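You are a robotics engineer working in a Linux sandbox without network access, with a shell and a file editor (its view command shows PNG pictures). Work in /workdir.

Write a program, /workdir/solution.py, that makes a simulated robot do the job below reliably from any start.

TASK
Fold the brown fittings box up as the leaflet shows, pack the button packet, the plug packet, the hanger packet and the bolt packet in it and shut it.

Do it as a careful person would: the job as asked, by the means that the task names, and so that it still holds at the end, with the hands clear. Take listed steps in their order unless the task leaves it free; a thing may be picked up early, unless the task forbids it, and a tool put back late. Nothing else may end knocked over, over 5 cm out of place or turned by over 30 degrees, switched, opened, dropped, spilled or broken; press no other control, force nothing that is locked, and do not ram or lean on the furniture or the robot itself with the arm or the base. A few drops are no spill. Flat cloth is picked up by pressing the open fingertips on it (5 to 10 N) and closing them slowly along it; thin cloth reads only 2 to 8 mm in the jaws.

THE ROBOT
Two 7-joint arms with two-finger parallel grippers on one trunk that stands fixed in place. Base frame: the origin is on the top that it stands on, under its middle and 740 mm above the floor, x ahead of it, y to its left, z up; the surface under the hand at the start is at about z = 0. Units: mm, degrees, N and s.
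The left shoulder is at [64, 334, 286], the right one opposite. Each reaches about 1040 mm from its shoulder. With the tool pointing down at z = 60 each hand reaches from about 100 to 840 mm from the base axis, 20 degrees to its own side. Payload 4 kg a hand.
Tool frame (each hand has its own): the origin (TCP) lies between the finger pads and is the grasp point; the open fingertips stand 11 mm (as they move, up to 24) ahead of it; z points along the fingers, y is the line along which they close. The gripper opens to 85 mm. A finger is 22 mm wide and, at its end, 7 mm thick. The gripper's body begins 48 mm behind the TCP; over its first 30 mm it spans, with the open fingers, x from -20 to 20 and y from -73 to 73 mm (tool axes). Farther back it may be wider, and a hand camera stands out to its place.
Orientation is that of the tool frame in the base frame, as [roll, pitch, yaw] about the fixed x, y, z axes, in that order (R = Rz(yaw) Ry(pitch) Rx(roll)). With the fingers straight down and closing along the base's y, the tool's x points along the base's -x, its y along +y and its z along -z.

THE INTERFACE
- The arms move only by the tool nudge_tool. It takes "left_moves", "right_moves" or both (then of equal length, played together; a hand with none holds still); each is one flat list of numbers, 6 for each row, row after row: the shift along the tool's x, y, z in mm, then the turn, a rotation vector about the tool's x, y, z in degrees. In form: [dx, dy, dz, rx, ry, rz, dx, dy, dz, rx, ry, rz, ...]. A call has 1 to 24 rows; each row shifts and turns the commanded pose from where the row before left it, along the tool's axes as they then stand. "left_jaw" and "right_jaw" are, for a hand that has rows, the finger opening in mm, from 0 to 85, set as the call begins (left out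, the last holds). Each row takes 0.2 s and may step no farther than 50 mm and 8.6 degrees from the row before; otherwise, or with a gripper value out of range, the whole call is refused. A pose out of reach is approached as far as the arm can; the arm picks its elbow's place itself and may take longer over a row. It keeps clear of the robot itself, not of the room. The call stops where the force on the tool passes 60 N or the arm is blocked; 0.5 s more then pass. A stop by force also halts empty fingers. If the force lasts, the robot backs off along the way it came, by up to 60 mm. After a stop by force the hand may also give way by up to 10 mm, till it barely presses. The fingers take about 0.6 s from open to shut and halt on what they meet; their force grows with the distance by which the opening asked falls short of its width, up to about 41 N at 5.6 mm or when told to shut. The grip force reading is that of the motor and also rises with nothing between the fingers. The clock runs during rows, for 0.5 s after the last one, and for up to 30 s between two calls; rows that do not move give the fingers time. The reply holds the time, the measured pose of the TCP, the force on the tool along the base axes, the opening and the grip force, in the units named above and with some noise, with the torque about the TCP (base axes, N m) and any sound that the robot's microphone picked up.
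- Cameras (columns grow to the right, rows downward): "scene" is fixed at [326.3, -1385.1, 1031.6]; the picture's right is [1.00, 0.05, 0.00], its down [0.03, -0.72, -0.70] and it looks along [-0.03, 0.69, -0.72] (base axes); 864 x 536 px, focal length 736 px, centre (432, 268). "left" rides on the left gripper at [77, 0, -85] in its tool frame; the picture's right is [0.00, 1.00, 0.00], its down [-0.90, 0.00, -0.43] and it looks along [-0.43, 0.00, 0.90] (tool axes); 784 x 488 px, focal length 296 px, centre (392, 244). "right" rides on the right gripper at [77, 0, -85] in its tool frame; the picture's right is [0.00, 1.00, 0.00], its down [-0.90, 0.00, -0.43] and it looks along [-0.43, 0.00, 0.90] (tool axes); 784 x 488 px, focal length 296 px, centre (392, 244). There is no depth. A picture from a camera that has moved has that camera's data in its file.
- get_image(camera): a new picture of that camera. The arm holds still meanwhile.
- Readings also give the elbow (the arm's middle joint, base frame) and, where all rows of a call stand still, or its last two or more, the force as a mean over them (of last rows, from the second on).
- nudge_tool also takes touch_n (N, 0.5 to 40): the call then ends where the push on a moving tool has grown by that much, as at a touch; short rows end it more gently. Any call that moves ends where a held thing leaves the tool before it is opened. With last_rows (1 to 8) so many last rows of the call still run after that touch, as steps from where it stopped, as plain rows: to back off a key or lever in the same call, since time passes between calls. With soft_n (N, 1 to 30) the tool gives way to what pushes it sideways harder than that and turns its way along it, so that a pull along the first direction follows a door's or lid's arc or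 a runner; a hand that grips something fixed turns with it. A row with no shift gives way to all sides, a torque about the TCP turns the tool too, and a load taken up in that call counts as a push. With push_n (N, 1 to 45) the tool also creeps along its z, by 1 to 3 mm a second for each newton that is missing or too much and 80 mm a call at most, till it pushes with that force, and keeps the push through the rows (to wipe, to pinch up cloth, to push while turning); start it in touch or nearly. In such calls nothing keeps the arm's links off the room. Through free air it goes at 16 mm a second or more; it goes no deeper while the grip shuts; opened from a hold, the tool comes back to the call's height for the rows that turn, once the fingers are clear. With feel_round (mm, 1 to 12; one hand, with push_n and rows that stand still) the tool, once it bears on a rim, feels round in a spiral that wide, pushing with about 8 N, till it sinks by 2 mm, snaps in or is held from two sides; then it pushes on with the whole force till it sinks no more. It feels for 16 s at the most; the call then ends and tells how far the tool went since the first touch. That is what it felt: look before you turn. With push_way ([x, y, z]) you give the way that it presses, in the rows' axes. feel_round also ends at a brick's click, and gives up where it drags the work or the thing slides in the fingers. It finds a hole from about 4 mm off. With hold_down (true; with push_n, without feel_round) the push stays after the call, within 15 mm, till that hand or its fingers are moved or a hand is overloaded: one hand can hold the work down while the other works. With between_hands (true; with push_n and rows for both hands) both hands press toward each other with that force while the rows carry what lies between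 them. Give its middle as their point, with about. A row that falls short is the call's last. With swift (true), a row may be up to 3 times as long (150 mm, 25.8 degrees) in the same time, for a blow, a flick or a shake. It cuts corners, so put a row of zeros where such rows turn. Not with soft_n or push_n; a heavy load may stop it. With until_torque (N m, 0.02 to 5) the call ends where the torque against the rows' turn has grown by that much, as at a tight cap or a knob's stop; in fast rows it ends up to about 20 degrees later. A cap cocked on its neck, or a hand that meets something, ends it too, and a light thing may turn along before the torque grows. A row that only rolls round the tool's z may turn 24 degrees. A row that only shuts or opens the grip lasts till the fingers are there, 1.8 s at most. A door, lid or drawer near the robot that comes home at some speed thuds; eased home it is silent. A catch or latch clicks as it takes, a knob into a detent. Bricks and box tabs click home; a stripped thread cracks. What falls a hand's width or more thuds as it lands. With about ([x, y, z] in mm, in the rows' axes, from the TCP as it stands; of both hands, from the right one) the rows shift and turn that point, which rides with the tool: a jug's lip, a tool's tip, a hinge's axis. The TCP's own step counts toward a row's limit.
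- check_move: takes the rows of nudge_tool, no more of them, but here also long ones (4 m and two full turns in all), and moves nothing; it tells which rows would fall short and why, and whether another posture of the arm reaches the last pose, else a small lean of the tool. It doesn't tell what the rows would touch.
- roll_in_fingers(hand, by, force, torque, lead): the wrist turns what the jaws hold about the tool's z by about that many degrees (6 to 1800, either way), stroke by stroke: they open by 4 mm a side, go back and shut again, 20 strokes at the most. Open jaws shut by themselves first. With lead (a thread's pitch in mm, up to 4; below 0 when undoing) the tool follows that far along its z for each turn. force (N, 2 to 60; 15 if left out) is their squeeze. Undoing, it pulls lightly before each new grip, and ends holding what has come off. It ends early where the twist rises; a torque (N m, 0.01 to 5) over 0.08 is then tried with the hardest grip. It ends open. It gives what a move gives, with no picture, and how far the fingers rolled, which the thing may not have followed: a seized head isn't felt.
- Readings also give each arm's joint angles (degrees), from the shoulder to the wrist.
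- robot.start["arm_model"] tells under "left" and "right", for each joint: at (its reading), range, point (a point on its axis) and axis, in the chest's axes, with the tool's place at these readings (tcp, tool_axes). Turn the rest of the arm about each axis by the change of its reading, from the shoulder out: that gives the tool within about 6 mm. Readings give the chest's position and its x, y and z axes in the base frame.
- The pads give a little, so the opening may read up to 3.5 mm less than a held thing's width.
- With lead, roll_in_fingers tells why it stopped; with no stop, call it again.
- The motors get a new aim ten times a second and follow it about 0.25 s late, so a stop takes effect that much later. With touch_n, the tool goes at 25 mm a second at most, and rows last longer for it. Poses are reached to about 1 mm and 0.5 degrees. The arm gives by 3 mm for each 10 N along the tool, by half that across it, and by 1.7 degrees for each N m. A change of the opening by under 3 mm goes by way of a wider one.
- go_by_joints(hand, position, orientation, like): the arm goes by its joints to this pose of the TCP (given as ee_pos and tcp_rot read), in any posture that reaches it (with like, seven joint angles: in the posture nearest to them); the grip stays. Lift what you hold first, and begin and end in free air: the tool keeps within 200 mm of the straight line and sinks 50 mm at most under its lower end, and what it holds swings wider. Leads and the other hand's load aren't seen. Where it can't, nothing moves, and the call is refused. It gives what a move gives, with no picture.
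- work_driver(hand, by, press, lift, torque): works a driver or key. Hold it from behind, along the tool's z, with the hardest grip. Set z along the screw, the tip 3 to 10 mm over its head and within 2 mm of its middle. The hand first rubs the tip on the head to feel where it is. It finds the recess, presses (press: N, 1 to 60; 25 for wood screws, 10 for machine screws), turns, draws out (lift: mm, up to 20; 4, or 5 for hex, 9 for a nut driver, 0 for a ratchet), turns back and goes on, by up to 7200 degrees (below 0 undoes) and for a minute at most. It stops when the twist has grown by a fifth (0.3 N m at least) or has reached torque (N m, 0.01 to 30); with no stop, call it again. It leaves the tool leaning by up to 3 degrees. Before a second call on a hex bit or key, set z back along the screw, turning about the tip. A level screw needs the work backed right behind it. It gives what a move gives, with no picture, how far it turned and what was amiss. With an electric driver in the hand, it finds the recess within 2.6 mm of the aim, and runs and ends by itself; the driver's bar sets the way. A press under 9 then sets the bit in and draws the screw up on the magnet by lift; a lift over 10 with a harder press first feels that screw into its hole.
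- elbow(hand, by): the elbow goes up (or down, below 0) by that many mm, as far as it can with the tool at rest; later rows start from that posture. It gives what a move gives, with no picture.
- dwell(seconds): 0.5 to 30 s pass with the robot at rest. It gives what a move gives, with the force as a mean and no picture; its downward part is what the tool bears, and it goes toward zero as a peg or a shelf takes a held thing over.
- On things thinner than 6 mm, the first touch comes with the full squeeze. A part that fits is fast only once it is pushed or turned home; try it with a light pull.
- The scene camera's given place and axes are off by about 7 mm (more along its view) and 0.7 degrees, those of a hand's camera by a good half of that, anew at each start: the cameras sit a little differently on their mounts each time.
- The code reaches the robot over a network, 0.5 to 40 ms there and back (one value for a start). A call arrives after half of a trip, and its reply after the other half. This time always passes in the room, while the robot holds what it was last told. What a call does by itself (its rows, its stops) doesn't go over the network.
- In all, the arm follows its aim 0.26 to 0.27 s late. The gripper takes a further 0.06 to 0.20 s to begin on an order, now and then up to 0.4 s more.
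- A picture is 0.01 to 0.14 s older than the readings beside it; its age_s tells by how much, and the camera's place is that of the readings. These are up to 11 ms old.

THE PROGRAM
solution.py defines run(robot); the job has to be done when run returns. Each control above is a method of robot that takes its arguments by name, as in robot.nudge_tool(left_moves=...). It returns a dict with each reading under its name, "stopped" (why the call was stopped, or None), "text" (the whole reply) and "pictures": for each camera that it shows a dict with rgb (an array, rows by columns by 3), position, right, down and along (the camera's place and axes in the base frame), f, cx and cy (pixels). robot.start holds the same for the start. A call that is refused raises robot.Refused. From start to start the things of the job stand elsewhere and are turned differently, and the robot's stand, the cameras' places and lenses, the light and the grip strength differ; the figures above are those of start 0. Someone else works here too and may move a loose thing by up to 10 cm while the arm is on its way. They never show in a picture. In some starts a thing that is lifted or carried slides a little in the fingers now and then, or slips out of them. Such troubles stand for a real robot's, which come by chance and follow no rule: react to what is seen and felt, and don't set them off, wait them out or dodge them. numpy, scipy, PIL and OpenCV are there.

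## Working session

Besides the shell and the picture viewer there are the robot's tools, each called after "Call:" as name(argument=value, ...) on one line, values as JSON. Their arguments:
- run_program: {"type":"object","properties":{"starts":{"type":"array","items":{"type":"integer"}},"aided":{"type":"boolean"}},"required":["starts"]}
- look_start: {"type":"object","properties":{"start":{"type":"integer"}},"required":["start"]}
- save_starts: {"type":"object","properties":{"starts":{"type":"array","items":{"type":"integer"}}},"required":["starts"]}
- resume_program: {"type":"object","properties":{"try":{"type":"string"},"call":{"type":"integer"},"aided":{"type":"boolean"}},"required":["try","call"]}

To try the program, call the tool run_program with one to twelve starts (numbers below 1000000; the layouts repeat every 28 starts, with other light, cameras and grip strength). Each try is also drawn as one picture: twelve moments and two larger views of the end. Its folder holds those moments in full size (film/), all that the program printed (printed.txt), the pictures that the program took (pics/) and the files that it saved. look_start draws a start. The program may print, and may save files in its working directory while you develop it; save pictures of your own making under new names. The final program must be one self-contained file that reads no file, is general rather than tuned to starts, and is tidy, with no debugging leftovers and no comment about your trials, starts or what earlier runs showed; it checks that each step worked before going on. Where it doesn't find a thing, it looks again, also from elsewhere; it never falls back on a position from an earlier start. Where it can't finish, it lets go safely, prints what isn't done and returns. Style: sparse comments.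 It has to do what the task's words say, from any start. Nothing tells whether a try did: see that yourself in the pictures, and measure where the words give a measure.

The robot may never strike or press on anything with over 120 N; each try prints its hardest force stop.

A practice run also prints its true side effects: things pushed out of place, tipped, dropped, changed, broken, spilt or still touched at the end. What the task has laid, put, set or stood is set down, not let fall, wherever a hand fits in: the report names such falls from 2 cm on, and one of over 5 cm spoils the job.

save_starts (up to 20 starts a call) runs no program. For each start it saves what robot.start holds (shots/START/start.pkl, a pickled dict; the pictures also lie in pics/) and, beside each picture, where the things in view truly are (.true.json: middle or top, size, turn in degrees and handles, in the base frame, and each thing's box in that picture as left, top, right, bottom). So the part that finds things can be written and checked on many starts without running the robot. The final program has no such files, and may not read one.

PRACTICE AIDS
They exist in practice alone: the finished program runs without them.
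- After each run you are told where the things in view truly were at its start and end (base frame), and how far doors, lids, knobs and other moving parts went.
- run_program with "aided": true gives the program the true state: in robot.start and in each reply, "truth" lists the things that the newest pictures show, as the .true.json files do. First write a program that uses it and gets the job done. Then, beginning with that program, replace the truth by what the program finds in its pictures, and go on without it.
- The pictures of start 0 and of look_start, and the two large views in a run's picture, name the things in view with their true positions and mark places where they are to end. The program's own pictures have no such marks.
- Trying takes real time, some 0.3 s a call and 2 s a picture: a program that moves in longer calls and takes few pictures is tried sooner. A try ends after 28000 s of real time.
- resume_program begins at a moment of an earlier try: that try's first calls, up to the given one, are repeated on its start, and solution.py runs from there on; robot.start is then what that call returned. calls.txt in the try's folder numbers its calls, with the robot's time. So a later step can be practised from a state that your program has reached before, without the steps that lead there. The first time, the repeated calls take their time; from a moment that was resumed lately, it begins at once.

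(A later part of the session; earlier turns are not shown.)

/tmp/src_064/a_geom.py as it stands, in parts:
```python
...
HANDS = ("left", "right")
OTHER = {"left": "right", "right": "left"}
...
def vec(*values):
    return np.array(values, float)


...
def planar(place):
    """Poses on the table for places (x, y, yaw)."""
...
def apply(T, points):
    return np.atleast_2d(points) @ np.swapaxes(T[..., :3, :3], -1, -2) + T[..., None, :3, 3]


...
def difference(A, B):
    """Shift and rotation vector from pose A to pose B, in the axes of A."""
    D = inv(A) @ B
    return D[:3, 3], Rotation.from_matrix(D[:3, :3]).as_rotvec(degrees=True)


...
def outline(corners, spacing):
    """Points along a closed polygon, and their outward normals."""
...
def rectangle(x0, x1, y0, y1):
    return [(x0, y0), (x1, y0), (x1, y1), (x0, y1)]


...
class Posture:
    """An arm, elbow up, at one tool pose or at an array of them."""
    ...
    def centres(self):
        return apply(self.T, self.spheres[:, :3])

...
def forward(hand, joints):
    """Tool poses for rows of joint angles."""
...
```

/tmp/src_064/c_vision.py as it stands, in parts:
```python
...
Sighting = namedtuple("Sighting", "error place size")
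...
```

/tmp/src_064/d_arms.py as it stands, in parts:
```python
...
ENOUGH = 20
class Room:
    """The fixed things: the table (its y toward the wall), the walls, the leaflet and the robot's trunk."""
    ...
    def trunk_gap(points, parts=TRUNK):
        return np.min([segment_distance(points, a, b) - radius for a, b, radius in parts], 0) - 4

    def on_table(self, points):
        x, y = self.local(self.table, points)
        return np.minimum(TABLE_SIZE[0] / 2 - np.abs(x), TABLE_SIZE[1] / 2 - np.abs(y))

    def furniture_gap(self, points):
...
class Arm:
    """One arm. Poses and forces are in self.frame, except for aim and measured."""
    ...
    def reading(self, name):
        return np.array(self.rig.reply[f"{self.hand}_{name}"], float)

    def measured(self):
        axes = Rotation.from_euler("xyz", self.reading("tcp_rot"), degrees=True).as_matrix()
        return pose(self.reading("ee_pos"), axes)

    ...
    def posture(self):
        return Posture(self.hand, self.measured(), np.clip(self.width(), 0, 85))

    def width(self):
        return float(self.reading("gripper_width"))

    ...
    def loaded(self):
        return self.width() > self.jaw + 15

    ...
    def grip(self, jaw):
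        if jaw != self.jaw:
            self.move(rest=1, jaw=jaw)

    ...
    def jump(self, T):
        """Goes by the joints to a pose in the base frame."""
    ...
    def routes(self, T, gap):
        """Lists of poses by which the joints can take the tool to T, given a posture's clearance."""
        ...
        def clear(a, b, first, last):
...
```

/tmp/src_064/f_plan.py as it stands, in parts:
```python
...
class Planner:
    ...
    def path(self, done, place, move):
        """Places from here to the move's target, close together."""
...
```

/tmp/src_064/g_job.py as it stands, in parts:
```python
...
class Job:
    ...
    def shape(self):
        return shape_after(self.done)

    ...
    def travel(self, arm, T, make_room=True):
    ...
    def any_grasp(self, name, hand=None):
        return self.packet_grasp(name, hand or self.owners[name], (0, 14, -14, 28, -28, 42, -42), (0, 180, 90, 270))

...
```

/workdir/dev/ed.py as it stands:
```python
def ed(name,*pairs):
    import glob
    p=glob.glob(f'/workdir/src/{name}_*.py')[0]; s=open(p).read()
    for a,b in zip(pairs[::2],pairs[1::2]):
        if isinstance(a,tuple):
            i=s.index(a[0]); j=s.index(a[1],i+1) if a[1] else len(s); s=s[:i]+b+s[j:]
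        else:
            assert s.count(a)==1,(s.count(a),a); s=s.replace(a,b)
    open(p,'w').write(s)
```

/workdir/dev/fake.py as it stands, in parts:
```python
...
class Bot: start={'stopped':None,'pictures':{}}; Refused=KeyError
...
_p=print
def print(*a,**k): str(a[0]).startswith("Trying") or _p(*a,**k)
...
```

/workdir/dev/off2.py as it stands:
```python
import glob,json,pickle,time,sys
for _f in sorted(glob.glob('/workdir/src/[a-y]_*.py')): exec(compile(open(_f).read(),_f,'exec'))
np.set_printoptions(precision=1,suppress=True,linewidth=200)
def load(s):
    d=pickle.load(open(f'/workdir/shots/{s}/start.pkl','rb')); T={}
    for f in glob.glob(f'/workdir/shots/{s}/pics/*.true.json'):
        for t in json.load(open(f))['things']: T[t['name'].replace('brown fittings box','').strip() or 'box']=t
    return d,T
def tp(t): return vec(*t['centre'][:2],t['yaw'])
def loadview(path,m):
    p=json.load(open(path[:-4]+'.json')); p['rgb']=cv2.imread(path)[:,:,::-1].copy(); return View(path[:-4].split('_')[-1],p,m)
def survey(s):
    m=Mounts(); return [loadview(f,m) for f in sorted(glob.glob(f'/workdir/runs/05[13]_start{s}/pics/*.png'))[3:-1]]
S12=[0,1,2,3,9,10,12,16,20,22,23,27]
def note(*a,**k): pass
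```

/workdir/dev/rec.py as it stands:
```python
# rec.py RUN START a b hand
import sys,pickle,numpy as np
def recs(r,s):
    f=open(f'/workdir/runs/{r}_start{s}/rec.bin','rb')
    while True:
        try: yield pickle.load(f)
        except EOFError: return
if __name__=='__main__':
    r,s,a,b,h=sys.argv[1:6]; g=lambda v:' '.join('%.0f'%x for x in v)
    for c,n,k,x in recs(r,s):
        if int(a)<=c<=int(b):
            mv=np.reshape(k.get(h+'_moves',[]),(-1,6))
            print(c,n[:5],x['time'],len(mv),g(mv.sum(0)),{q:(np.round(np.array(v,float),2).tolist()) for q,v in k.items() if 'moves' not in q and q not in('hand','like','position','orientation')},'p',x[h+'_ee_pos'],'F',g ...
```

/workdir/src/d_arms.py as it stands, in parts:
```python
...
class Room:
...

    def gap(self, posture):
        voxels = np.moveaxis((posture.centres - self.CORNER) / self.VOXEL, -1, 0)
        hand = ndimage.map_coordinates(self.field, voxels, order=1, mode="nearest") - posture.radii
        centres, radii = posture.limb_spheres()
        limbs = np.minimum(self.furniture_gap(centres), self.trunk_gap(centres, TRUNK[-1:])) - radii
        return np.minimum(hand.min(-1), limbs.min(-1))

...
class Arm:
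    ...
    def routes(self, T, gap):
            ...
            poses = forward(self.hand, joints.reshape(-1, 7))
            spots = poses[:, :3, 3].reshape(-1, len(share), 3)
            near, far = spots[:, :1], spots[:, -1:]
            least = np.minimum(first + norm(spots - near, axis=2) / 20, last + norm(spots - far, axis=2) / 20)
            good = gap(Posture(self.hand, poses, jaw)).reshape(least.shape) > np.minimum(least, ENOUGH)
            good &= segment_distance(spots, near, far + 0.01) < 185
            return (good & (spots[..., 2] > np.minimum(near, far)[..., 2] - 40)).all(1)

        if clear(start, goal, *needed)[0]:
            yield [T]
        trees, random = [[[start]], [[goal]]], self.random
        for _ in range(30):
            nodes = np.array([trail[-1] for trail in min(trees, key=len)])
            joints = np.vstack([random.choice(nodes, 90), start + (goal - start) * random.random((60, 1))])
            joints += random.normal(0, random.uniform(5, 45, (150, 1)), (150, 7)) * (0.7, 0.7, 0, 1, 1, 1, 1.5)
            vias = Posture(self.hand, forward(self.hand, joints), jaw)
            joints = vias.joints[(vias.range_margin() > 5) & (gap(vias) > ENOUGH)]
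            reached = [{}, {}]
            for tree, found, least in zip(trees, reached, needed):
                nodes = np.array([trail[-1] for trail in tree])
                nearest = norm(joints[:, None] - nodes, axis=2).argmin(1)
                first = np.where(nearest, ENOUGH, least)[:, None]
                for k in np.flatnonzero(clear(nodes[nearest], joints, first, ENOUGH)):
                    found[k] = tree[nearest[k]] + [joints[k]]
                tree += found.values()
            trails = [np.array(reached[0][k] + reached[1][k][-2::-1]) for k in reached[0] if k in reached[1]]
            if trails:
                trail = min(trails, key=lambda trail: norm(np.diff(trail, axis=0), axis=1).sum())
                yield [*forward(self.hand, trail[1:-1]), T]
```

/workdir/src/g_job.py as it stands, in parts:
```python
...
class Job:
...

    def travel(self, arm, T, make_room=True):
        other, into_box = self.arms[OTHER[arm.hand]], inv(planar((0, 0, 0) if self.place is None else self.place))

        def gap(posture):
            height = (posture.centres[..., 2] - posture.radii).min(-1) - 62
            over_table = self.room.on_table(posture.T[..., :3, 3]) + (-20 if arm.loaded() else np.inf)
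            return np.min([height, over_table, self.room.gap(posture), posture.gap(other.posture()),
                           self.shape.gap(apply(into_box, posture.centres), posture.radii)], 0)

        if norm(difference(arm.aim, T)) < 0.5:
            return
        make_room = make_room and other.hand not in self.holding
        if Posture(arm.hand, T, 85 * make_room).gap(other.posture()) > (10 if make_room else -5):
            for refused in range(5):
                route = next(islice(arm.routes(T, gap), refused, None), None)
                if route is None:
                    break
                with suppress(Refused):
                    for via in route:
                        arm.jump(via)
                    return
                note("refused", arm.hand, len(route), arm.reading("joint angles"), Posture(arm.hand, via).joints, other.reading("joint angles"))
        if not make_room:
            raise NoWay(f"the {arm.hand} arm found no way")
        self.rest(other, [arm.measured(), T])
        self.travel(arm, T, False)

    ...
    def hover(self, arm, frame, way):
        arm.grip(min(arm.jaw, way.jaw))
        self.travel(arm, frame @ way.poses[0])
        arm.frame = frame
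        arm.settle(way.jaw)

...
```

View /workdir/runs/064_start50/film.png

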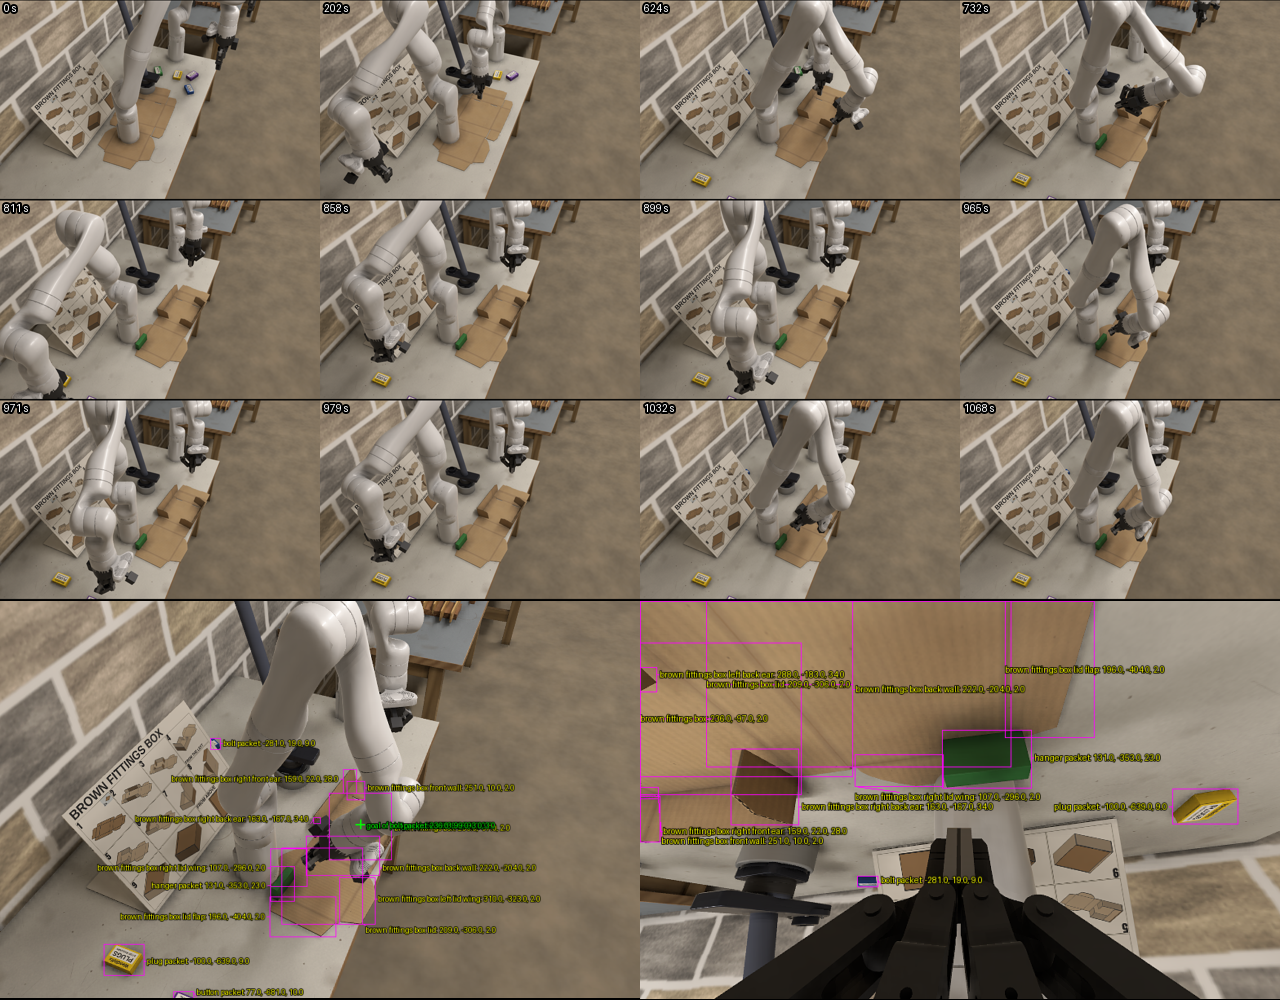

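```bash
cd /workdir && python3 dev/rec.py 064 50 336 344 right | cut -c1-170; cat > /tmp/t1.py <<'E'
import glob,pickle
s=''.join(open(f).read() for f in sorted(glob.glob('/workdir/src/[a-y]_*.py')))
def note(*a,**k): pass
exec(s)
np.set_printoptions(precision=1,suppress=True)
T=forward('right',vec((-12,28,0,135,2,59,1)))
print(T[0,:3,3])
for j in (0,40,85):
    p=Posture('right',T,j); print(j,(Room.trunk_gap(p.centres)+4-p.radii).min())
import sys; sys.path.insert(0,'dev')
from rec import recs
for c,n,k,x in recs('064','50'):
    if 338<=c<=343 and n=='go_by_joints': print(c,np.array(k['position']))
E
python3 /tmp/t1.py; cat dev/nw2.py; cat dev/fake.py | head -80
```

```text
336 nudge 718.0 3 0 0 0 0 0 0 {'right_jaw': 66.0} p [10.5, 155.2, 133.6] F -0 1 -0 w 66.4 q 95 34 -2 93 2 53 25 
338 nudge 719.0 2 -0 -0 35 0 0 0 {} p [8.9, 156.2, 99.9] F 1 -0 0 w 66.4 q 96 38 -1 95 1 48 25 
339 nudge 722.4 3 0 0 70 0 0 0 {'touch_n': 6.0} p [10.5, 155.1, 29.1] F 0 -0 -0 w 66.4 q 95 44 -1 98 1 38 25 
340 nudge 724.0 1 0 0 0 0 0 0 {'right_jaw': 0.0} p [10.4, 155.0, 29.4] F 1 1 1 w 40.1 q 95 44 -1 98 1 38 25 
341 nudge 725.8 6 0 0 -105 0 0 0 {} p [10.2, 156.2, 134.3] F -0 0 -1 w 40.1 q 95 34 -1 93 1 53 25 
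342 go_by 729.3 0 0 0 0 0 0 0 {} p [265.7, -257.8, 291.4] F -0 0 -1 w 40.1 q 34 22 -0 100 11 102 43 
343 go_by 731.8 0 0 0 0 0 0 0 {} p [221.6, -342.8, 295.6] F 1 0 1 w 0.0 q -4 20 -1 106 1 104 69 d pose is now the measured one
[ 138.8 -356.2  126.8]
0 12.95657342859009
40 13.151131018778912
85 25.624142622565117
342 [ 265.9 -257.5  291.5]
343 [ 181.8 -374.7  312.9]
import sys; A=sys.argv[1:]; sys.argv=sys.argv[:1]
exec(open('/workdir/dev/fake.py').read()); CNT=[]
def load_state(r,c):
    global J
    st=pickle.load(open(f'/workdir/runs/{r}/state{c}.pkl','rb'))
    J=Job(Bot()); J.done,J.place,J.room=st['done'],st['place'],Room(*st['room'])
    J.packets={k:Sighting(*v) for k,v in st['packets'].items()}
    for h,(aim,jaw) in st['arms'].items(): J.arms[h].aim,J.arms[h].jaw=aim,jaw
    J.planner=Planner(J.room,*st['grid'])
_tr=Job.travel
def tr(s,arm,T,mr=True):
    o=s.arms[OTHER[arm.hand]]; a=arm.posture().joints; t=time.time()
    try: _tr(s,arm,T,mr)
    except NoWay:
        _p('NOWAY',arm.hand,mr,'from',arm.aim[:3,3],a,'to',T[:3,3],Posture(arm.hand,T).joints,'other',o.aim[:3,3],o.posture().joints,'goalgap',Posture(arm.hand,T,0).gap(o.posture()),'room',s.room.gap(Posture(arm.hand,T,40)),'%.1f'%(time.time()-t))
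        pickle.dump((arm.hand,arm.aim,T,o.aim,arm.width(),o.jaw,s.done,s.place,s.room.table,s.room.leaflet),open('/tmp/noway%d.pkl'%len(NW),'wb')); NW.append(1)
        raise
Job.travel=tr; NW=[]
for a in A:
    r,c=a.split(':'); load_state(r,c); Job.survey=lambda j:None
    try: J.finish()
    except SystemExit: pass
    _p(' '.join(OUT)); OUT.clear()
# kinematic dry run of the job logic: fake.py S..   (env DRAW=1 -> pics/v.png, PRE=code)
exec(open('/workdir/dev/off2.py').read())
import os,traceback
def short(n): return 'pa' if n in PACKING else n[:2] if isinstance(n,str) else n[0][0]+''.join('+' if k>0 else '-' for k in n[1:])
OUT=[]; TR=[]; rng=np.random.default_rng(int(os.environ.get('SEED',0)))
def note(*a,job=None,**k):
    if a[0]=='==':
        if isinstance(a[1],tuple) and isinstance(a[1][1],np.ndarray): t=a[1][1]; OUT.append(f"[{(a[1][0] or 'drag')[0]}>{t[0]:.0f},{t[1]:.0f},{wrap(t[2]):.0f}]")
        else:
            m,c=best_options(job.room,a[1],planar([job.place]),0); OUT.append(f"{short(a[1])}{c[0][0][0].upper() if c[0] else 'X'}{m[0]:.0f}"); TR.append(('box',job.done,job.place))
    if a[0]=='park': OUT.append(f"P({a[1][:2]} {a[2][0]} {a[4][0]:.0f},{a[4][1]:.0f} {a[5]:.0f}{'*'*a[6]})"); TR.append(('park',J.packets[a[1]].place,a[4]))
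    if a[0]=='barred': OUT.append('BARRED')
    if a[0]=='FAILED':
        OUT.append(f"!!{a[1]} ({'<'.join(f.name for f in traceback.extract_tb(a[1].__traceback__)[::-1][:5])})!!")
        if sum(o.startswith('!!') for o in OUT)>1: raise SystemExit
class Bot: start={'stopped':None,'pictures':{}}; Refused=KeyError
def _init(s,rig,hand): s.rig,s.hand,s.frame=rig,hand,np.eye(4); s.jaw=s.ordered_jaw=85; s.idle=np.zeros(3); s.push_way=None; s.random=np.random.default_rng(0); s.w=0; s.aim=pointing(SHOULDER[hand]*(1,1,0)+vec(235,-120,420))
Arm.__init__=_init; Arm.measured=lambda s:s.aim; Arm.width=lambda s:max(s.jaw,s.w)
Arm.reading=lambda s,n:Posture(s.hand,s.aim).joints if n=='joint angles' else Posture(s.hand,s.aim).elbow if n=='elbow' else np.zeros(3)
Rig.call=lambda s,c,**k:CNT.append(c); Rig.look=lambda s,*c:[]
Arm.land=lambda s,T,**k:(s.move(T),0)[1]
for c in (Fold,Ear,LiftFront,RollFront,LiftBack): c.perform=lambda s,arm:arm.move(s.poses[-1 if isinstance(s,(RollFront,LiftBack)) else 0])
Shut.perform=lambda s,arm,o,h:arm.move(s.poses[4])
for c in (Press,Pinch): c.perform=lambda s,arm:arm.move(s.poses[1],jaw=0)
Press.drag=lambda s,arm,shift:arm.move(pose(shift)@s.poses[0])
Pinch.check=lambda *a:None
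_p=print
def print(*a,**k): str(a[0]).startswith("Trying") or _p(*a,**k)
shows_card=lambda *a:False
Job.check_box=lambda s,*c:[]
def _fb(s,v):
    s.place=s.place+rng.normal(0,1,3)
Job.find_box=_fb; Job.find_packet=lambda *a,**k:None; Job.in_box=lambda s,n:True; Job.check_packed=lambda s:None
_sp=Job.shift_packet
def sp(s,name,arm,grasp,*a,**k):
    arm.w=grasp.width
    try: _sp(s,name,arm,grasp,*a,**k)
    finally: arm.w=0
Job.shift_packet=sp
exec(os.environ.get('PRE',''))
ims=[]
for s in map(int,sys.argv[1:]):
    d,T=load(s); t=time.time(); OUT.clear(); TR.clear(); CNT=[]
    def survey(j):
        j.room=Room(*(p+rng.normal(0,1,3)*(2,2,.3) for p in pickle.load(open(f'/workdir/dev/room{s}.pkl','rb')))); j.place=tp(T['box'])
        j.packets={n:Sighting(1,tp(T[n+' packet']),PACKETS[n].size) for n in PACKETS if n+' packet' in T}; j.planner=Planner(j.room,j.place); TR.extend(('pk',p.place) for p in j.packets.values())
    Job.survey=survey; J=Job(Bot())
    try: J.finish()
    except SystemExit: pass
    print(s,tp(T['box']),' '.join(OUT),f'| jumps {CNT.count("go_by_joints")} {time.time()-t:.0f}s',flush=True)
    im=np.full((300,470,3),90,np.uint8); W=inv(planar(J.room.table)); px=lambda P:np.int32(apply(W,P)[:,:2]*(1,-1)/3+(235,135))
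    poly=lambda place,c,col,f=0:(cv2.fillPoly(im,[px(apply(planar(place),at_height(c,0)))],col) if f else cv2.polylines(im,[px(apply(planar(place),at_height(c,0)))],True,col))
    poly(J.room.table,rectangle(-650,650,-360,360),(235,)*3,1); poly(J.room.leaflet,rectangle(-210,210,-96,96),(150,200,200),1)
    for k,e in enumerate([('box',frozenset(),tp(T['box']))]+TR):
        if e[0]=='box':
            col=(0,0,0) if k==0 else (255-17*len(e[1]),80,17*len(e[1])); poly(e[2],cv2.convexHull(np.float32(shape_after(e[1]).shadow[:,:2]))[:,0],col); poly(e[2],PANELS['base'].corners,col)
        if e[0]=='pk': poly(e[1],rectangle(-33,33,-20,20),(0,160,0),1)
        if e[0]=='park': poly(e[2],rectangle(-33,33,-20,20),(0,160,255),1); cv2.line(im,*map(tuple,px(np.array(e[1:])*(1,1,0)).tolist()),(0,160,255))
    for c in ((60,330,0),(60,-330,0),(0,0,0)): cv2.circle(im,tuple(px(vec(*c))[0].tolist()),16,(60,60,60),-1)
    cv2.putText(im,str(s),(3,295),0,.6,(255,255,255),2); cv2.putText(im,'L',tuple((px(vec(60,330,0))[0]+(-5,5)).tolist()),0,.5,(255,255,255),1); cv2.imwrite(f'/tmp/fk{s}.png',im)
    for f in vars(Planner).values(): getattr(f,'cache_clear',lambda:0)()
```

```bash
cd /workdir && cat fk; ls dev/room*.pkl | wc -l; tail -8 dev/fake.py; cat > dev/loads.py <<'E'
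# collects every loaded travel of the dry runs -> /tmp/loads_*.pkl
import os,sys
os.environ['PRE']='''
_tr=Job.travel; LO=[]
def tr(s,arm,T,mr=True):
    if arm.loaded() and mr and norm(difference(arm.aim,T))>0.5:
        o=s.arms[OTHER[arm.hand]]; LO.append((globals()['s'],arm.hand,arm.aim,T,o.aim,arm.width(),o.jaw,s.done,s.place,s.room.table,s.room.leaflet))
        pickle.dump(LO,open('/tmp/loads_%s.pkl'%sys.argv[1],'wb'))
    _tr(s,arm,T,mr)
Job.travel=tr
'''
exec(open('/workdir/dev/fake.py').read())
E
export OMP_NUM_THREADS=1 OPENBLAS_NUM_THREADS=1; ls dev/room*.pkl | tr '\n' ' '
```

```text
#!/bin/bash
# fk S.. : dry runs, two at a time, and a montage in pics/v.png
export OMP_NUM_THREADS=1 OPENBLAS_NUM_THREADS=1
echo "$@" | xargs -n $(( ($#+1)/2 )) -P2 python3 /workdir/dev/fake.py | sort -n
python3 - "$@" <<'E'
import sys,cv2,numpy as np
I=[cv2.imread(f'/tmp/fk{s}.png') for s in sys.argv[1:13]]; I+=[I[0]*0]*(-len(I)%3)
cv2.imwrite('/workdir/pics/v.png',np.vstack([np.hstack(I[k:k+3]) for k in range(0,len(I),3)]))
E
27
    for k,e in enumerate([('box',frozenset(),tp(T['box']))]+TR):
        if e[0]=='box':
            col=(0,0,0) if k==0 else (255-17*len(e[1]),80,17*len(e[1])); poly(e[2],cv2.convexHull(np.float32(shape_after(e[1]).shadow[:,:2]))[:,0],col); poly(e[2],PANELS['base'].corners,col)
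        if e[0]=='pk': poly(e[1],rectangle(-33,33,-20,20),(0,160,0),1)
        if e[0]=='park': poly(e[2],rectangle(-33,33,-20,20),(0,160,255),1); cv2.line(im,*map(tuple,px(np.array(e[1:])*(1,1,0)).tolist()),(0,160,255))
    for c in ((60,330,0),(60,-330,0),(0,0,0)): cv2.circle(im,tuple(px(vec(*c))[0].tolist()),16,(60,60,60),-1)
    cv2.putText(im,str(s),(3,295),0,.6,(255,255,255),2); cv2.putText(im,'L',tuple((px(vec(60,330,0))[0]+(-5,5)).tolist()),0,.5,(255,255,255),1); cv2.imwrite(f'/tmp/fk{s}.png',im)
    for f in vars(Planner).values(): getattr(f,'cache_clear',lambda:0)()
dev/room0.pkl dev/room1.pkl dev/room10.pkl dev/room11.pkl dev/room12.pkl dev/room13.pkl dev/room14.pkl dev/room15.pkl dev/room16.pkl dev/room17.pkl dev/room18.pkl dev/room19.pkl dev/room2.pkl dev/room20.pkl dev/room21.pkl dev/room22.pkl dev/room23.pkl dev/room24.pkl dev/room25.pkl dev/room27.pkl dev/room3.pkl dev/room4.pkl dev/room5.pkl dev/room6.pkl dev/room7.pkl dev/room8.pkl dev/room9.pkl 
```

```bash
cd /workdir && export OMP_NUM_THREADS=1 OPENBLAS_NUM_THREADS=1; sed -i 's/^Job.check_box=/LiftBack.lift=lambda s,arm,o:s.perform(arm); Job.check_folded=lambda *a:None\nJob.check_box=/' dev/fake.py; time (echo 2 3 4 10 14 17 22 27 9 15 23 24 0 1 5 6 7 13 | xargs -n 9 -P2 python3 dev/loads.py | sort -n | cut -c1-330)
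```

```text
0 [ 217. -437.   53.] P(pl r 700,-420 22) s+L15 P(bo r 640,-600 22) [r>317,-417,83] s-R19 e++L22 e-+R15 [r>297,-357,43] e+-R18 e--R22 frR16 inR20 w+L7 [r>177,-197,-147] w-R20 flR22 baR22 P(ha r 620,-720 22) [r>397,-417,-177] paR19 liR20 | jumps 61 49s
1 [ 261. -428.   51.] P(bo r 680,-580 22) s+L9 P(bu r 680,-460 22) P(pl r 680,-340 22) [r>301,-428,61] s-R20 e+-R16 e--R16 e++L22 P(ha r 640,-700 22) [r>321,-408,-139] e-+R18 frL20 [r>301,-508,21] inR20 flL22 [r>501,-448,81] w+L21 w-R15 [r>401,-408,-179] baR12 paR21 liR21 | jumps 60 53s
2 [ 236. -152.  152.] s+L21 s-L5 e--R22 e-+R16 [r>236,-332,2] e+-R22 e++L21 frR18 inR20 w-L21 flR18 P(bu r 0,160 22) P(pl r 300,-580 22) P(bo r -60,240 22) P(ha r -220,-540 19) [l>236,168,-178] w+L19 baL21 paR22 liR20 | jumps 117 64s
3 [ 154. -134. -175.] P(pl r -20,160 19) s-R21 P(ha r -60,240 22) [l>254,-74,175] s+L21 e--R22 e++L22 e-+R22 [r>234,-354,-5] e+-R22 frR20 inR20 w-L21 flL21 P(bo r -220,-540 19) [l>274,66,175] w+L19 baR22 paR22 liR20 | jumps 95 62s
4 [ 182. -139. -150.] P(bo r -40,200 22) s-R20 P(bu r 220,340 22) [l>242,-99,170] s+L21 e--R22 e++L19 e-+R22 [r>242,-339,-10] e+-R22 frR22 inR20 w-L21 flL21 P(ha r 300,-580 22) P(pl r -220,-540 16) [l>242,141,-180] w+L21 baL21 paR22 liR20 | jumps 122 63s
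5 [ 260. -448.   32.] P(bu r 640,-460 22) P(bo r 520,-820 22) s+R6 P(ha r 600,-580 22) [r>300,-408,92] s-R20 e-+R18 [r>300,-368,42] e+-R21 e--R22 e++L22 frR14 inR20 flL21 w+L12 [r>240,-208,-178] w-R20 baR22 [r>400,-388,172] paR21 liR22 | jumps 63 53s
6 [ 241. -414.   30.] P(bu r 720,-340 22) P(ha r 240,100 22) s+R6 P(pl r 120,120 22) P(bo r 260,220 22) [r>341,-414,-140] s-R17 e--L22 e-+R16 [r>241,-334,10] e+-R22 e++L21 frR22 inR20 w-L21 [r>201,-394,-10] w+R18 flL21 baL16 [r>401,-414,-170] paR20 liR21 | jumps 87 56s
7 [ 237. -405.   70.] P(bu r 540,-640 22) P(ha r 640,-680 18) s+L21 [l>197,-145,170] s-R21 e-+R22 e--R18 P(bo r 480,-760 22) [r>317,-345,50] e+-R21 e++L22 frR17 inR20 w+L12 flL21 [r>237,-25,-180] w-R19 baR22 paR20 liR20 | jumps 68 54s
9 [ 48. 144.  -3.] P(bu l 300,580 22) P(pl l 420,560 22) s+R6 P(ha l 200,660 22) P(bo l -40,660 22) [l>308,-216,127] s-R19 e+-L19 e--R22 e++L20 e-+R22 frR21 [l>208,-156,-83] inR9 w+R20 [l>208,-56,-143] w-R21 flR22 baR22 paL22 liR19 | jumps 145 54s
10 [ 221. -134. -158.] P(pl r -40,200 22) P(ha r 300,-580 22) s+L19 s-L12 e--L22 e-+R22 [l>241,-94,2] e+-R22 e++L22 frR13 inR22 w-R19 [r>261,306,-178] w+R21 flL18 baR21 paR19 liR22 | jumps 77 58s
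13 [ 267. -236.   66.] P(pl r 480,-780 21) s+L19 P(bu r 700,-540 22) P(ha r 700,-360 22) P(bo r 600,-660 22) [r>287,-396,-104] s-L21 e--L22 e-+L21 e++R22 [r>267,-376,16] e+-R22 frR14 inR14 w+L12 w-L16 flL13 [r>407,-336,176] baR21 paR22 liR22 | jumps 58 53s
14 [ 113. -177. -179.] P(pl r 300,280 22) P(ha r 60,140 22) s-L15 [l>233,-97,-179] s+L21 e--R22 e-+R22 [l>233,-317,1] e+-R22 e++L21 frR22 inR20 w-L17 flR18 [l>293,63,171] w+L19 baR22 P(bo l 40,-140 1) paL22 paR22 liR21 | jumps 83 67s
15 [ 81. 162.   4.] P(bu l 360,520 22) P(ha l 480,540 22) P(bo l 280,600 22) P(pl l 160,660 21) [d>241,-58,4] s+R20 s-L13 e+-R22 e--L20 e++R16 [l>301,-138,24] e-+L21 frR22 inR22 w+R18 [r>301,-58,-166] w-R21 flR22 baR22 paL22 liR22 | jumps 106 66s
17 [ 213. -182. -166.] P(bu r -60,200 22) P(pl r 280,-640 22) P(bo r 160,-660 22) P(ha r -220,-540 18) [d>193,118,-166] s+R9 s-L20 e--L14 e-+L22 [r>253,-302,-6] e+-R22 e++R21 frR22 inR20 w-L19 flR18 [l>273,78,174] w+L19 baR21 paR22 liR20 | jumps 100 68s
22 [  59. -159. -177.] P(bo r -280,20 22) [d>139,-139,-177] s-R21 P(bu r 80,-680 22) P(pl r -100,-640 20) [l>239,-99,173] s+L21 e--R22 e++L14 e-+R22 P(ha r -220,-640 22) [r>219,-399,-7] e+-R22 frR13 inR20 w-L19 flL21 [l>239,161,-177] w+L19 baL22 paR22 liR20 | jumps 157 56s
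23 [ 88. 160.  -9.] P(pl l 400,440 22) P(ha l 340,540 21) [d>128,140,-9] s+L21 P(bu l 520,460 22) P(bo l 240,620 22) [l>388,-260,101] s-R19 e--R22 e++L22 e-+R22 [l>328,-320,81] e+-L21 frR22 [r>208,100,171] inL19 w+L19 [l>208,-100,-149] w-R17 flR22 baR22 paL22 liR16 | jumps 100 60s
24 [ 69. 176.   1.] P(pl l 380,480 20) P(bo l 300,580 20) s+R12 P(bu l 520,460 22) P(ha l 200,640 21) [l>289,-284,131] s-R20 e+-L22 e-+R22 [r>289,-204,-109] e--L22 e++R20 frL22 inL8 w+R21 [l>229,-144,-139] w-R20 flR22 baR22 paL22 liR13 | jumps 111 54s
27 [ 234.  205. -170.] s-L21 [l>294,25,0] s+L20 e+-R22 e--L21 e++L22 e-+R22 frR22 inR22 w+L19 [l>294,-255,-10] w-L21 flL22 baR22 P(bo l 300,580 21) paL22 liL22 | jumps 71 65s
real	9m18.418s
user	17m23.093s
sys	0m5.103s
```

```bash
cd /workdir && cat > dev/risk.py <<'E'
import sys; A=sys.argv[1:]; sys.argv=sys.argv[:1]
exec(open('/workdir/dev/fake.py').read()); CNT=[]
import glob
from scipy.stats import norm as N
L=sum((pickle.load(open(f,'rb')) for f in sorted(glob.glob('/tmp/loads_*.pkl'))),[])
_j=Arm.jump; P=[]
def j(s,T):
    if s.loaded():
        a,b=s.posture().joints,Posture(s.hand,T).joints; n=int(np.abs(b-a).max()/2)+15; P.append(forward(s.hand,np.linspace(a,b,n))[:,:3,3])
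    _j(s,T)
Arm.jump=j; rooms={}; R={}
for s,hand,a,T,oa,w,oj,done,place,table,leaf in L:
    J=Job(Bot()); J.done,J.place=done,place
    if s not in rooms: rooms={s:Room(table,leaf)}
    J.room=rm=rooms[s]; arm,o=J.arms[hand],J.arms[OTHER[hand]]; arm.aim,arm.jaw,arm.w,o.aim,o.jaw=a,0,w,oa,oj
    P.clear(); t=time.process_time()
    try: J.travel(arm,T)
    except NoWay: _p(s,'noway'); continue
    p=np.vstack(P); sg=15+.15*p[:,2]; f=p*(1,1,0)
    R.setdefault(s,[]).append((len(p),N.cdf(-rm.on_table(f)/sg).sum(),N.cdf((35-np.minimum(rm.trunk_gap(f),rm.furniture_gap(f)))/sg).sum(),p[:,2].max(),time.process_time()-t,len(P)))
for s,r in sorted(R.items()):
    r=np.array(r); _p(s,'n',len(r),'len %d off %.1f near %.1f zmax %d cpu %.0f max %.0f legs %d'%(*r.sum(0)[:3],r[:,3].max(),r[:,4].sum(),r[:,4].max(),r[:,5].sum()))
r=np.vstack(list(R.values())).sum(0); _p('all',r[0],r[1]/r[0],r[2]/r[0],r[4])
E
export OMP_NUM_THREADS=1 OPENBLAS_NUM_THREADS=1; python3 dev/risk.py
```

```text
0 n 7 len 448 off 0.0 near 42.8 zmax 147 cpu 0 max 0 legs 7
1 n 8 len 433 off 0.1 near 2.2 zmax 149 cpu 0 max 0 legs 8
2 n 8 len 1117 off 11.4 near 47.9 zmax 279 cpu 1 max 0 legs 28
3 n 7 len 775 off 3.2 near 17.7 zmax 268 cpu 0 max 0 legs 17
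4 n 8 len 989 off 9.8 near 16.1 zmax 364 cpu 0 max 0 legs 23
5 n 7 len 400 off 2.2 near 38.7 zmax 150 cpu 0 max 0 legs 7
6 n 8 len 756 off 0.0 near 263.1 zmax 313 cpu 0 max 0 legs 16
7 n 7 len 507 off 0.3 near 149.1 zmax 270 cpu 0 max 0 legs 11
9 n 8 len 1115 off 2.2 near 350.3 zmax 541 cpu 1 max 0 legs 29
10 n 5 len 614 off 13.3 near 16.1 zmax 547 cpu 0 max 0 legs 18
13 n 8 len 494 off 1.3 near 22.3 zmax 174 cpu 0 max 0 legs 9
14 n 7 len 708 off 2.5 near 25.0 zmax 224 cpu 0 max 0 legs 10
15 n 8 len 1006 off 5.3 near 242.0 zmax 546 cpu 1 max 0 legs 20
17 n 8 len 1253 off 22.6 near 38.0 zmax 250 cpu 1 max 0 legs 28
22 n 8 len 1655 off 34.0 near 202.7 zmax 563 cpu 1 max 0 legs 41
23 n 8 len 848 off 0.0 near 357.4 zmax 450 cpu 1 max 0 legs 19
24 n 8 len 1139 off 4.1 near 310.6 zmax 555 cpu 1 max 0 legs 31
27 n 5 len 451 off 10.8 near 0.2 zmax 332 cpu 0 max 0 legs 13
all 14708.0 0.008366201429262242 0.1456506408214911 7.370148922999999
```

```bash
cd /workdir && python3 - <<'E'
exec(open('/workdir/dev/ed.py').read())
ed('d','''    def gap(self, posture):
        voxels''','''    def clearing(self, points):
        """How far points are, seen from above, from the table's edge and from what stands on it."""
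        flat = points * (1, 1, 0)
        return np.min([self.on_table(flat), self.trunk_gap(flat), self.furniture_gap(flat)], 0)

    def gap(self, posture):
        voxels''')
ed('g',('    def travel(self','        if not make_room:'),'''    def routes(self, arm, T):
        """Routes to T. With a packet, those come first that keep it low and over free table."""
        other, into_box = self.arms[OTHER[arm.hand]], inv(planar((0, 0, 0) if self.place is None else self.place))
        ends = vec(arm.measured()[:3, 3], T[:3, 3])

        def gap(posture):
            height = (posture.centres[..., 2] - posture.radii).min(-1) - 62
            return np.min([height, self.room.gap(posture), posture.gap(other.posture()),
                           self.shape.gap(apply(into_box, posture.centres), posture.radii)], 0)

        def loaded_gap(measure, wanted, ceiling, posture):
            spots = posture.T[:, :3, 3]
            wanted = np.minimum(wanted, (measure(ends) + norm(spots[:, None] - ends, axis=2) / 6).min(1) - 10)
            return np.min([gap(posture), ENOUGH + measure(spots) - wanted, ENOUGH + ceiling - spots[:, 2]], 0)

        if not arm.loaded():
            return arm.routes(T, gap)
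        limits = [(self.room.clearing, *limit) for limit in ((100, 190), (75, 230), (50, 300))]
        limits.append((self.room.on_table, 40, np.inf))
        return chain(*(arm.routes(T, partial(loaded_gap, *limit)) for limit in limits))

    def travel(self, arm, T, make_room=True):
        if norm(difference(arm.aim, T)) < 0.5:
            return
        other = self.arms[OTHER[arm.hand]]
        make_room = make_room and other.hand not in self.holding
        if Posture(arm.hand, T, 85 * make_room).gap(other.posture()) > (10 if make_room else -5):
            for refused in range(5):
                route = next(islice(self.routes(arm, T), refused, None), None)
                if route is None:
                    break
                with suppress(Refused):
                    for via in route:
                        arm.jump(via)
                    return
                note("refused", arm.hand, len(route), arm.reading("joint angles"), Posture(arm.hand, via).joints, other.reading("joint angles"))
''')
E
export OMP_NUM_THREADS=1 OPENBLAS_NUM_THREADS=1; time python3 dev/risk.py
```

```text
0 n 7 len 533 off 0.0 near 8.5 zmax 169 cpu 0 max 0 legs 12
1 n 8 len 460 off 0.1 near 1.5 zmax 160 cpu 0 max 0 legs 9
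2 n 8 len 1686 off 1.0 near 11.3 zmax 189 cpu 1 max 0 legs 51
3 n 7 len 1004 off 0.4 near 15.1 zmax 189 cpu 1 max 0 legs 28
4 n 8 len 1432 off 1.6 near 11.9 zmax 188 cpu 1 max 0 legs 41
5 n 7 len 476 off 2.1 near 10.2 zmax 187 cpu 0 max 0 legs 12
6 n 8 len 1523 off 0.1 near 14.9 zmax 189 cpu 1 max 0 legs 46
7 n 7 len 1210 off 0.3 near 17.7 zmax 187 cpu 1 max 0 legs 40
9 n 8 len 2074 off 3.6 near 131.6 zmax 260 cpu 12 max 2 legs 67
10 n 5 len 889 off 0.9 near 10.4 zmax 188 cpu 1 max 0 legs 33
13 n 8 len 564 off 1.5 near 6.6 zmax 174 cpu 0 max 0 legs 12
14 n 7 len 759 off 2.6 near 9.7 zmax 182 cpu 0 max 0 legs 12
15 n 8 len 1824 off 0.1 near 26.5 zmax 227 cpu 4 max 1 legs 55
17 n 8 len 1675 off 1.5 near 9.0 zmax 227 cpu 2 max 1 legs 47
22 n 8 len 1730 off 8.7 near 123.2 zmax 499 cpu 5 max 1 legs 50
23 n 8 len 1729 off 0.0 near 17.4 zmax 189 cpu 2 max 1 legs 52
24 n 8 len 2004 off 0.1 near 98.2 zmax 289 cpu 8 max 2 legs 64
27 n 5 len 771 off 0.1 near 1.0 zmax 187 cpu 0 max 0 legs 21
all 22343.0 0.0011029375876716234 0.023475971147241568 39.84869639500001
real	0m45.547s
user	0m45.121s
sys	0m0.211s
```

```bash
cd /workdir && python3 - <<'E'
exec(open('/workdir/dev/ed.py').read())
ed('d','''        if clear(start, goal, *needed)[0]:
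''','''        def shortcuts(trail, first):
            if len(trail) == 1:
                return []
            last = vec(*[ENOUGH] * (len(trail) - 2), needed[1])[:, None]
            k = 1 + max(np.flatnonzero(clear(trail[0], trail[1:], first, last)), default=0)
            return [trail[k], *shortcuts(trail[k:], ENOUGH)]

        if clear(start, goal, *needed)[0]:
''',('''            trails = [np.array(reached''',None),'''            trails = [np.array(reached[0][k] + reached[1][k][-2::-1]) for k in reached[0] if k in reached[1]]
            if trails:
                trail = min((vec(start, *shortcuts(trail, needed[0])) for trail in trails[:12]),
                            key=lambda trail: norm(np.diff(trail, axis=0), axis=1).sum())
                yield [*forward(self.hand, trail[1:])[:-1], T]


''')
E
export OMP_NUM_THREADS=1 OPENBLAS_NUM_THREADS=1; time python3 dev/risk.py
```

```text
0 n 7 len 533 off 0.0 near 8.5 zmax 169 cpu 0 max 0 legs 12
1 n 8 len 460 off 0.1 near 1.5 zmax 160 cpu 0 max 0 legs 9
2 n 8 len 1253 off 0.3 near 9.7 zmax 189 cpu 2 max 0 legs 28
3 n 7 len 788 off 0.3 near 13.1 zmax 187 cpu 1 max 0 legs 16
4 n 8 len 1131 off 0.8 near 10.5 zmax 188 cpu 1 max 0 legs 26
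5 n 7 len 476 off 2.1 near 10.2 zmax 187 cpu 0 max 0 legs 12
6 n 8 len 1154 off 0.0 near 11.8 zmax 180 cpu 1 max 0 legs 28
7 n 7 len 755 off 0.3 near 16.3 zmax 187 cpu 1 max 0 legs 18
9 n 8 len 1505 off 0.1 near 121.6 zmax 238 cpu 13 max 2 legs 36
10 n 5 len 538 off 0.8 near 6.2 zmax 188 cpu 1 max 0 legs 14
13 n 8 len 564 off 1.5 near 6.6 zmax 174 cpu 0 max 0 legs 12
14 n 7 len 698 off 2.5 near 9.5 zmax 173 cpu 0 max 0 legs 10
15 n 8 len 1278 off 0.1 near 21.9 zmax 189 cpu 4 max 1 legs 30
17 n 8 len 1292 off 1.2 near 6.2 zmax 227 cpu 2 max 1 legs 27
22 n 8 len 1381 off 8.7 near 108.8 zmax 492 cpu 6 max 2 legs 33
23 n 8 len 1392 off 0.0 near 14.1 zmax 177 cpu 2 max 1 legs 35
24 n 8 len 1415 off 0.0 near 83.7 zmax 254 cpu 9 max 2 legs 35
27 n 5 len 608 off 0.2 near 0.8 zmax 187 cpu 0 max 0 legs 14
all 17221.0 0.0011098992552823377 0.026761817760516123 43.73250975600004
real	0m50.818s
user	0m48.985s
sys	0m0.221s
```

```bash
cd /workdir && python3 - <<'E'
exec(open('/workdir/dev/ed.py').read())
ed('g','''        arm.grip(min(arm.jaw, way.jaw))
        self.travel(arm, frame @ way.poses[0])
''','''        T, narrow = frame @ way.poses[0], min(arm.jaw, way.jaw)
        arm.grip(narrow if self.room.gap(Posture(arm.hand, T, narrow)) > 0 else way.jaw)
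        self.travel(arm, T)
''')
s=open('dev/risk.py').read()
s=s.replace("for s,r in sorted(R.items()):","""    for k in rng.integers(0,len(p),max(1,len(p)//30)):
        pl=vec(*(p[k,:2]+rng.normal(0,30,2)),rng.uniform(0,360)); sz=(66,40,19) if rng.random()<.7 else (66,19,40)
        pts=apply(planar(pl),outline(rectangle(-33,33,-sz[1]/2,sz[1]/2),8)[0])
        if rm.trunk_gap(pts).min()<-8 or rm.furniture_gap(pts).min()<-12: C['hit']+=1; continue
        if J.shape.gap(apply(inv(planar(place)),pts+Z*15),np.zeros(len(pts)))<2: C['wall']+=1; continue
        J.packets={'plug':Sighting(1,pl,sz)}
        ok=any(J.any_grasp('plug',h).hand for h in HANDS); loc=apply(inv(planar(place)),pl*(1,1,0))[0]
        C[('ok' if ok else 'NO'),'inbox' if abs(loc[:2]).max()<85 else 'bybox' if abs(loc[:2]).max()<150 else 'trunk' if rm.trunk_gap(pts).min()<60 else 'furn' if rm.furniture_gap(pts).min()<60 else 'free']+=1
_p(C)
for s,r in []:""").replace("R={}","R={}; C=Counter()")
open('dev/risk2.py','w').write(s)
E
export OMP_NUM_THREADS=1 OPENBLAS_NUM_THREADS=1; time python3 dev/risk2.py; grep -h -B2 -A12 "left the tool" runs/06[0-4]_*/log.txt | grep -E "left the tool" | sed -E 's/call [0-9]+ t [0-9.]+ cpu [0-9]+//' | cut -c1-150 | sed -E 's/row [0-9]+/row/; s/(left|right) hand//' | sort | uniq -c
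```

```text
Counter({('ok', 'free'): 298, ('ok', 'inbox'): 59, ('ok', 'bybox'): 52, ('ok', 'furn'): 35, ('ok', 'trunk'): 29, 'wall': 20, ('NO', 'free'): 7, ('NO', 'inbox'): 6, ('NO', 'bybox'): 5, 'hit': 4})
all 17221.0 0.0011098992552823377 0.026761817760516123 41.37912573900003
      2 FAILED stopped (): the held thing left the tool; the commanded pose is now the measured one  jump < travel < shift_packet < pack
      4 FAILED stopped (): the held thing left the tool; the commanded pose is now the measured one  jump < travel < shift_packet < park
      3 FAILED stopped in row (): the held thing left the tool; the commanded pose is now the measured one  play < move < perform < fold
      1 FAILED stopped in row (): the held thing left the tool; the commanded pose is now the measured one  play < move < shift_packet < pack
      1 FAILED stopped in row (): the held thing left the tool; the commanded pose is now the measured one  play < move < shift_packet < park
real	1m7.277s
user	1m6.722s
sys	0m0.238s
```

```bash
cd /workdir && cat src/c_vision.py | sed -n '/^def find_packet/,$p'; grep -h "Trying again" runs/062_*/printed.txt | sed -E 's/row [0-9]+/row/; s/(left|right) hand//' | cut -c1-100 | sort | uniq -c
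```

```text
def find_packet(view, name, room, floor=0):
    """Best fit of the packet, lying or on an edge, to a patch of its colour. The error is in mm."""
    (length, width, height), (low, high) = PACKETS[name]
    hue, saturation, value = np.moveaxis(view.hsv(), 2, 0)
    strong = 0.55 if low < 60 else 0.3
    tinted = (hue > low) & (hue < high) & (saturation * value > 14)
    weak = cv2.morphologyEx(np.uint8(tinted & (saturation > 0.65 * strong)), cv2.MORPH_CLOSE, np.ones((5, 5)))
    labels = ndimage.label(weak, np.ones((3, 3)))[0]
    counts = np.bincount(labels[tinted & (saturation > strong)], minlength=1)
    patches = [np.argwhere(labels == k)[:, ::-1] + 0.5 for k in np.argsort(-counts)[:6] if k and counts[k] > 12]
    spots = [view.on_plane(patch.mean(0), floor + height * 0.8) for patch in patches]
    ways = np.column_stack([cos(np.arange(0, 360, 15)), sin(np.arange(0, 360, 15))])
    best = Sighting(np.inf, None, None)
    for spot in spots:
        if room.on_table(spot) < -15:
            continue
        patch = np.vstack([other for other, near in zip(patches, spots) if norm(near - spot) < 45])
        extent, scale = (patch @ ways.T).max(0) + 0.4, view.scale(spot)
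        slide = ways @ (view.project(spot + vec(X, Y)) - view.project(spot)).T
        for size, handicap in (((length, width, height), 0), ((length, height, width), 1.0)):
            places = np.column_stack([np.tile(spot[:2], (120, 1)), np.arange(0, 180, 1.5)])
            for _ in range(3):
                misfit = extent - (view.project(apply(planar(places), block(size, floor))) @ ways.T).max(1)
                places[:, :2] += misfit @ np.linalg.pinv(slide).T
            errors = (np.sqrt((misfit ** 2).mean(1)) + 0.5) / scale + handicap
            if errors.min() < best.error:
                best = Sighting(errors.min(), places[errors.argmin()], size)
    return best


def table_white(views, room):
    """The table's colour in these views of one camera, scaled to a mean of one."""
    spots = apply(planar(room.table), at_height(list(product(range(-620, 621, 20), range(-330, 331, 20))), 0))
    rgb = np.vstack([sample(view.rgb * view.lit[..., None], view.project(spots)) for view in views])
    rgb = rgb[rgb.min(1) > 40]
    if len(rgb) < 30:
        return np.ones(3)
    rgb = rgb[rgb[:, 2] >= np.percentile(rgb[:, 2], 45)]
    return np.median(rgb / rgb.mean(1, keepdims=True), 0)


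      1 Trying again: something was in the 's way
      8 Trying again: stopped (): the held thing left the tool; the commanded pose is now the measured one
      1 Trying again: stopped in row (): the force on the tool passed its limit at 66 N (the readings are fr
      2 Trying again: stopped in row (): the held thing left the tool; the commanded pose is now the measure
      2 Trying again: the box isn't where it was
      1 Trying again: the button packet isn't between the fingers
      2 Trying again: the card's edge slipped off the finger
      1 Trying again: the hanger packet isn't between the fingers
      7 Trying again: the panel didn't stay folded
      3 Trying again: the tabs didn't click home
```

```bash
cd /workdir && grep -c "stay folded" runs/062_*/printed.txt | grep -v ":0"; sed -i "s/^_p(C)/        if not ok: _p(s,pl,sz,loc,'trunk %d furn %d table %d'%(rm.trunk_gap(pts).min(),rm.furniture_gap(pts).min(),rm.on_table(pts).min()))\n_p(C)/" dev/risk2.py; export OMP_NUM_THREADS=1 OPENBLAS_NUM_THREADS=1; python3 dev/risk2.py
```

```text
runs/062_start31/printed.txt:7
24 [167.  272.1 250.3] (66, 40, 19) [99.6 94.3  0. ] trunk 46 furn 80 table 216
24 [ 177.6 -128.6   54.8] (66, 40, 19) [ 28.7 -45.4   0. ] trunk 139 furn 95 table 224
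6 [ 344.3 -373.7  237. ] (66, 40, 19) [ 48.9 -49.5   0. ] trunk 204 furn 106 table 216
7 [ 274.3 -128.    10.2] (66, 40, 19) [-37.3 103.    0. ] trunk 198 furn 66 table 294
7 [ 290.7 -176.8  218.9] (66, 40, 19) [-53.7 151.8   0. ] trunk 188 furn 78 table 319
7 [ 235.5 -113.6  105.8] (66, 40, 19) [ 1.5 88.6  0. ] trunk 161 furn 106 table 314
7 [ 192.5 -132.9  128.5] (66, 40, 19) [ 44.5 107.9   0. ] trunk 140 furn 140 table 305
7 [ 318.6 -210.5   27.7] (66, 19, 40) [-81.6 185.5   0. ] trunk 197 furn 74 table 326
3 [ 223.5 -158.9  292.7] (66, 40, 19) [ 30.7 228.5   0. ] trunk 153 furn 245 table 123
3 [ 154.  -108.6  317.9] (66, 40, 19) [104.3 184.4   0. ] trunk 102 furn 183 table 187
3 [185.  -83.2   1.6] (66, 40, 19) [ 75.7 156.4   0. ] trunk 107 furn 212 table 158
4 [ 281.  -383.9  258.8] (66, 19, 40) [ 46.2 -37.5   0. ] trunk 163 furn 299 table 72
10 [218.4 172.7  88.7] (66, 19, 40) [ 47.2 131.7   0. ] trunk 142 furn 263 table 146
14 [340.7  96.   88.1] (66, 40, 19) [-41.9 -40.1   0. ] trunk 252 furn 336 table 22
17 [219.3  32.  236. ] (66, 40, 19) [48.6 51.3  0. ] trunk 121 furn 253 table 120
17 [ 240.5 -141.7  180. ] (66, 40, 19) [  9.3 221.9   0. ] trunk 172 furn 260 table 98
27 [264.8 -93.  333.3] (66, 19, 40) [-56.9 154.5   0. ] trunk 178 furn 269 table 180
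9 [260.3 -34.7 129.9] (66, 19, 40) [-54.6  14.5   0. ] trunk 164 furn 52 table 306
Counter({('ok', 'free'): 298, ('ok', 'inbox'): 59, ('ok', 'bybox'): 52, ('ok', 'furn'): 35, ('ok', 'trunk'): 29, 'wall': 20, ('NO', 'free'): 7, ('NO', 'inbox'): 6, ('NO', 'bybox'): 5, 'hit': 4})
all 17221.0 0.0011098992552823377 0.026761817760516123 42.08189608700003
```

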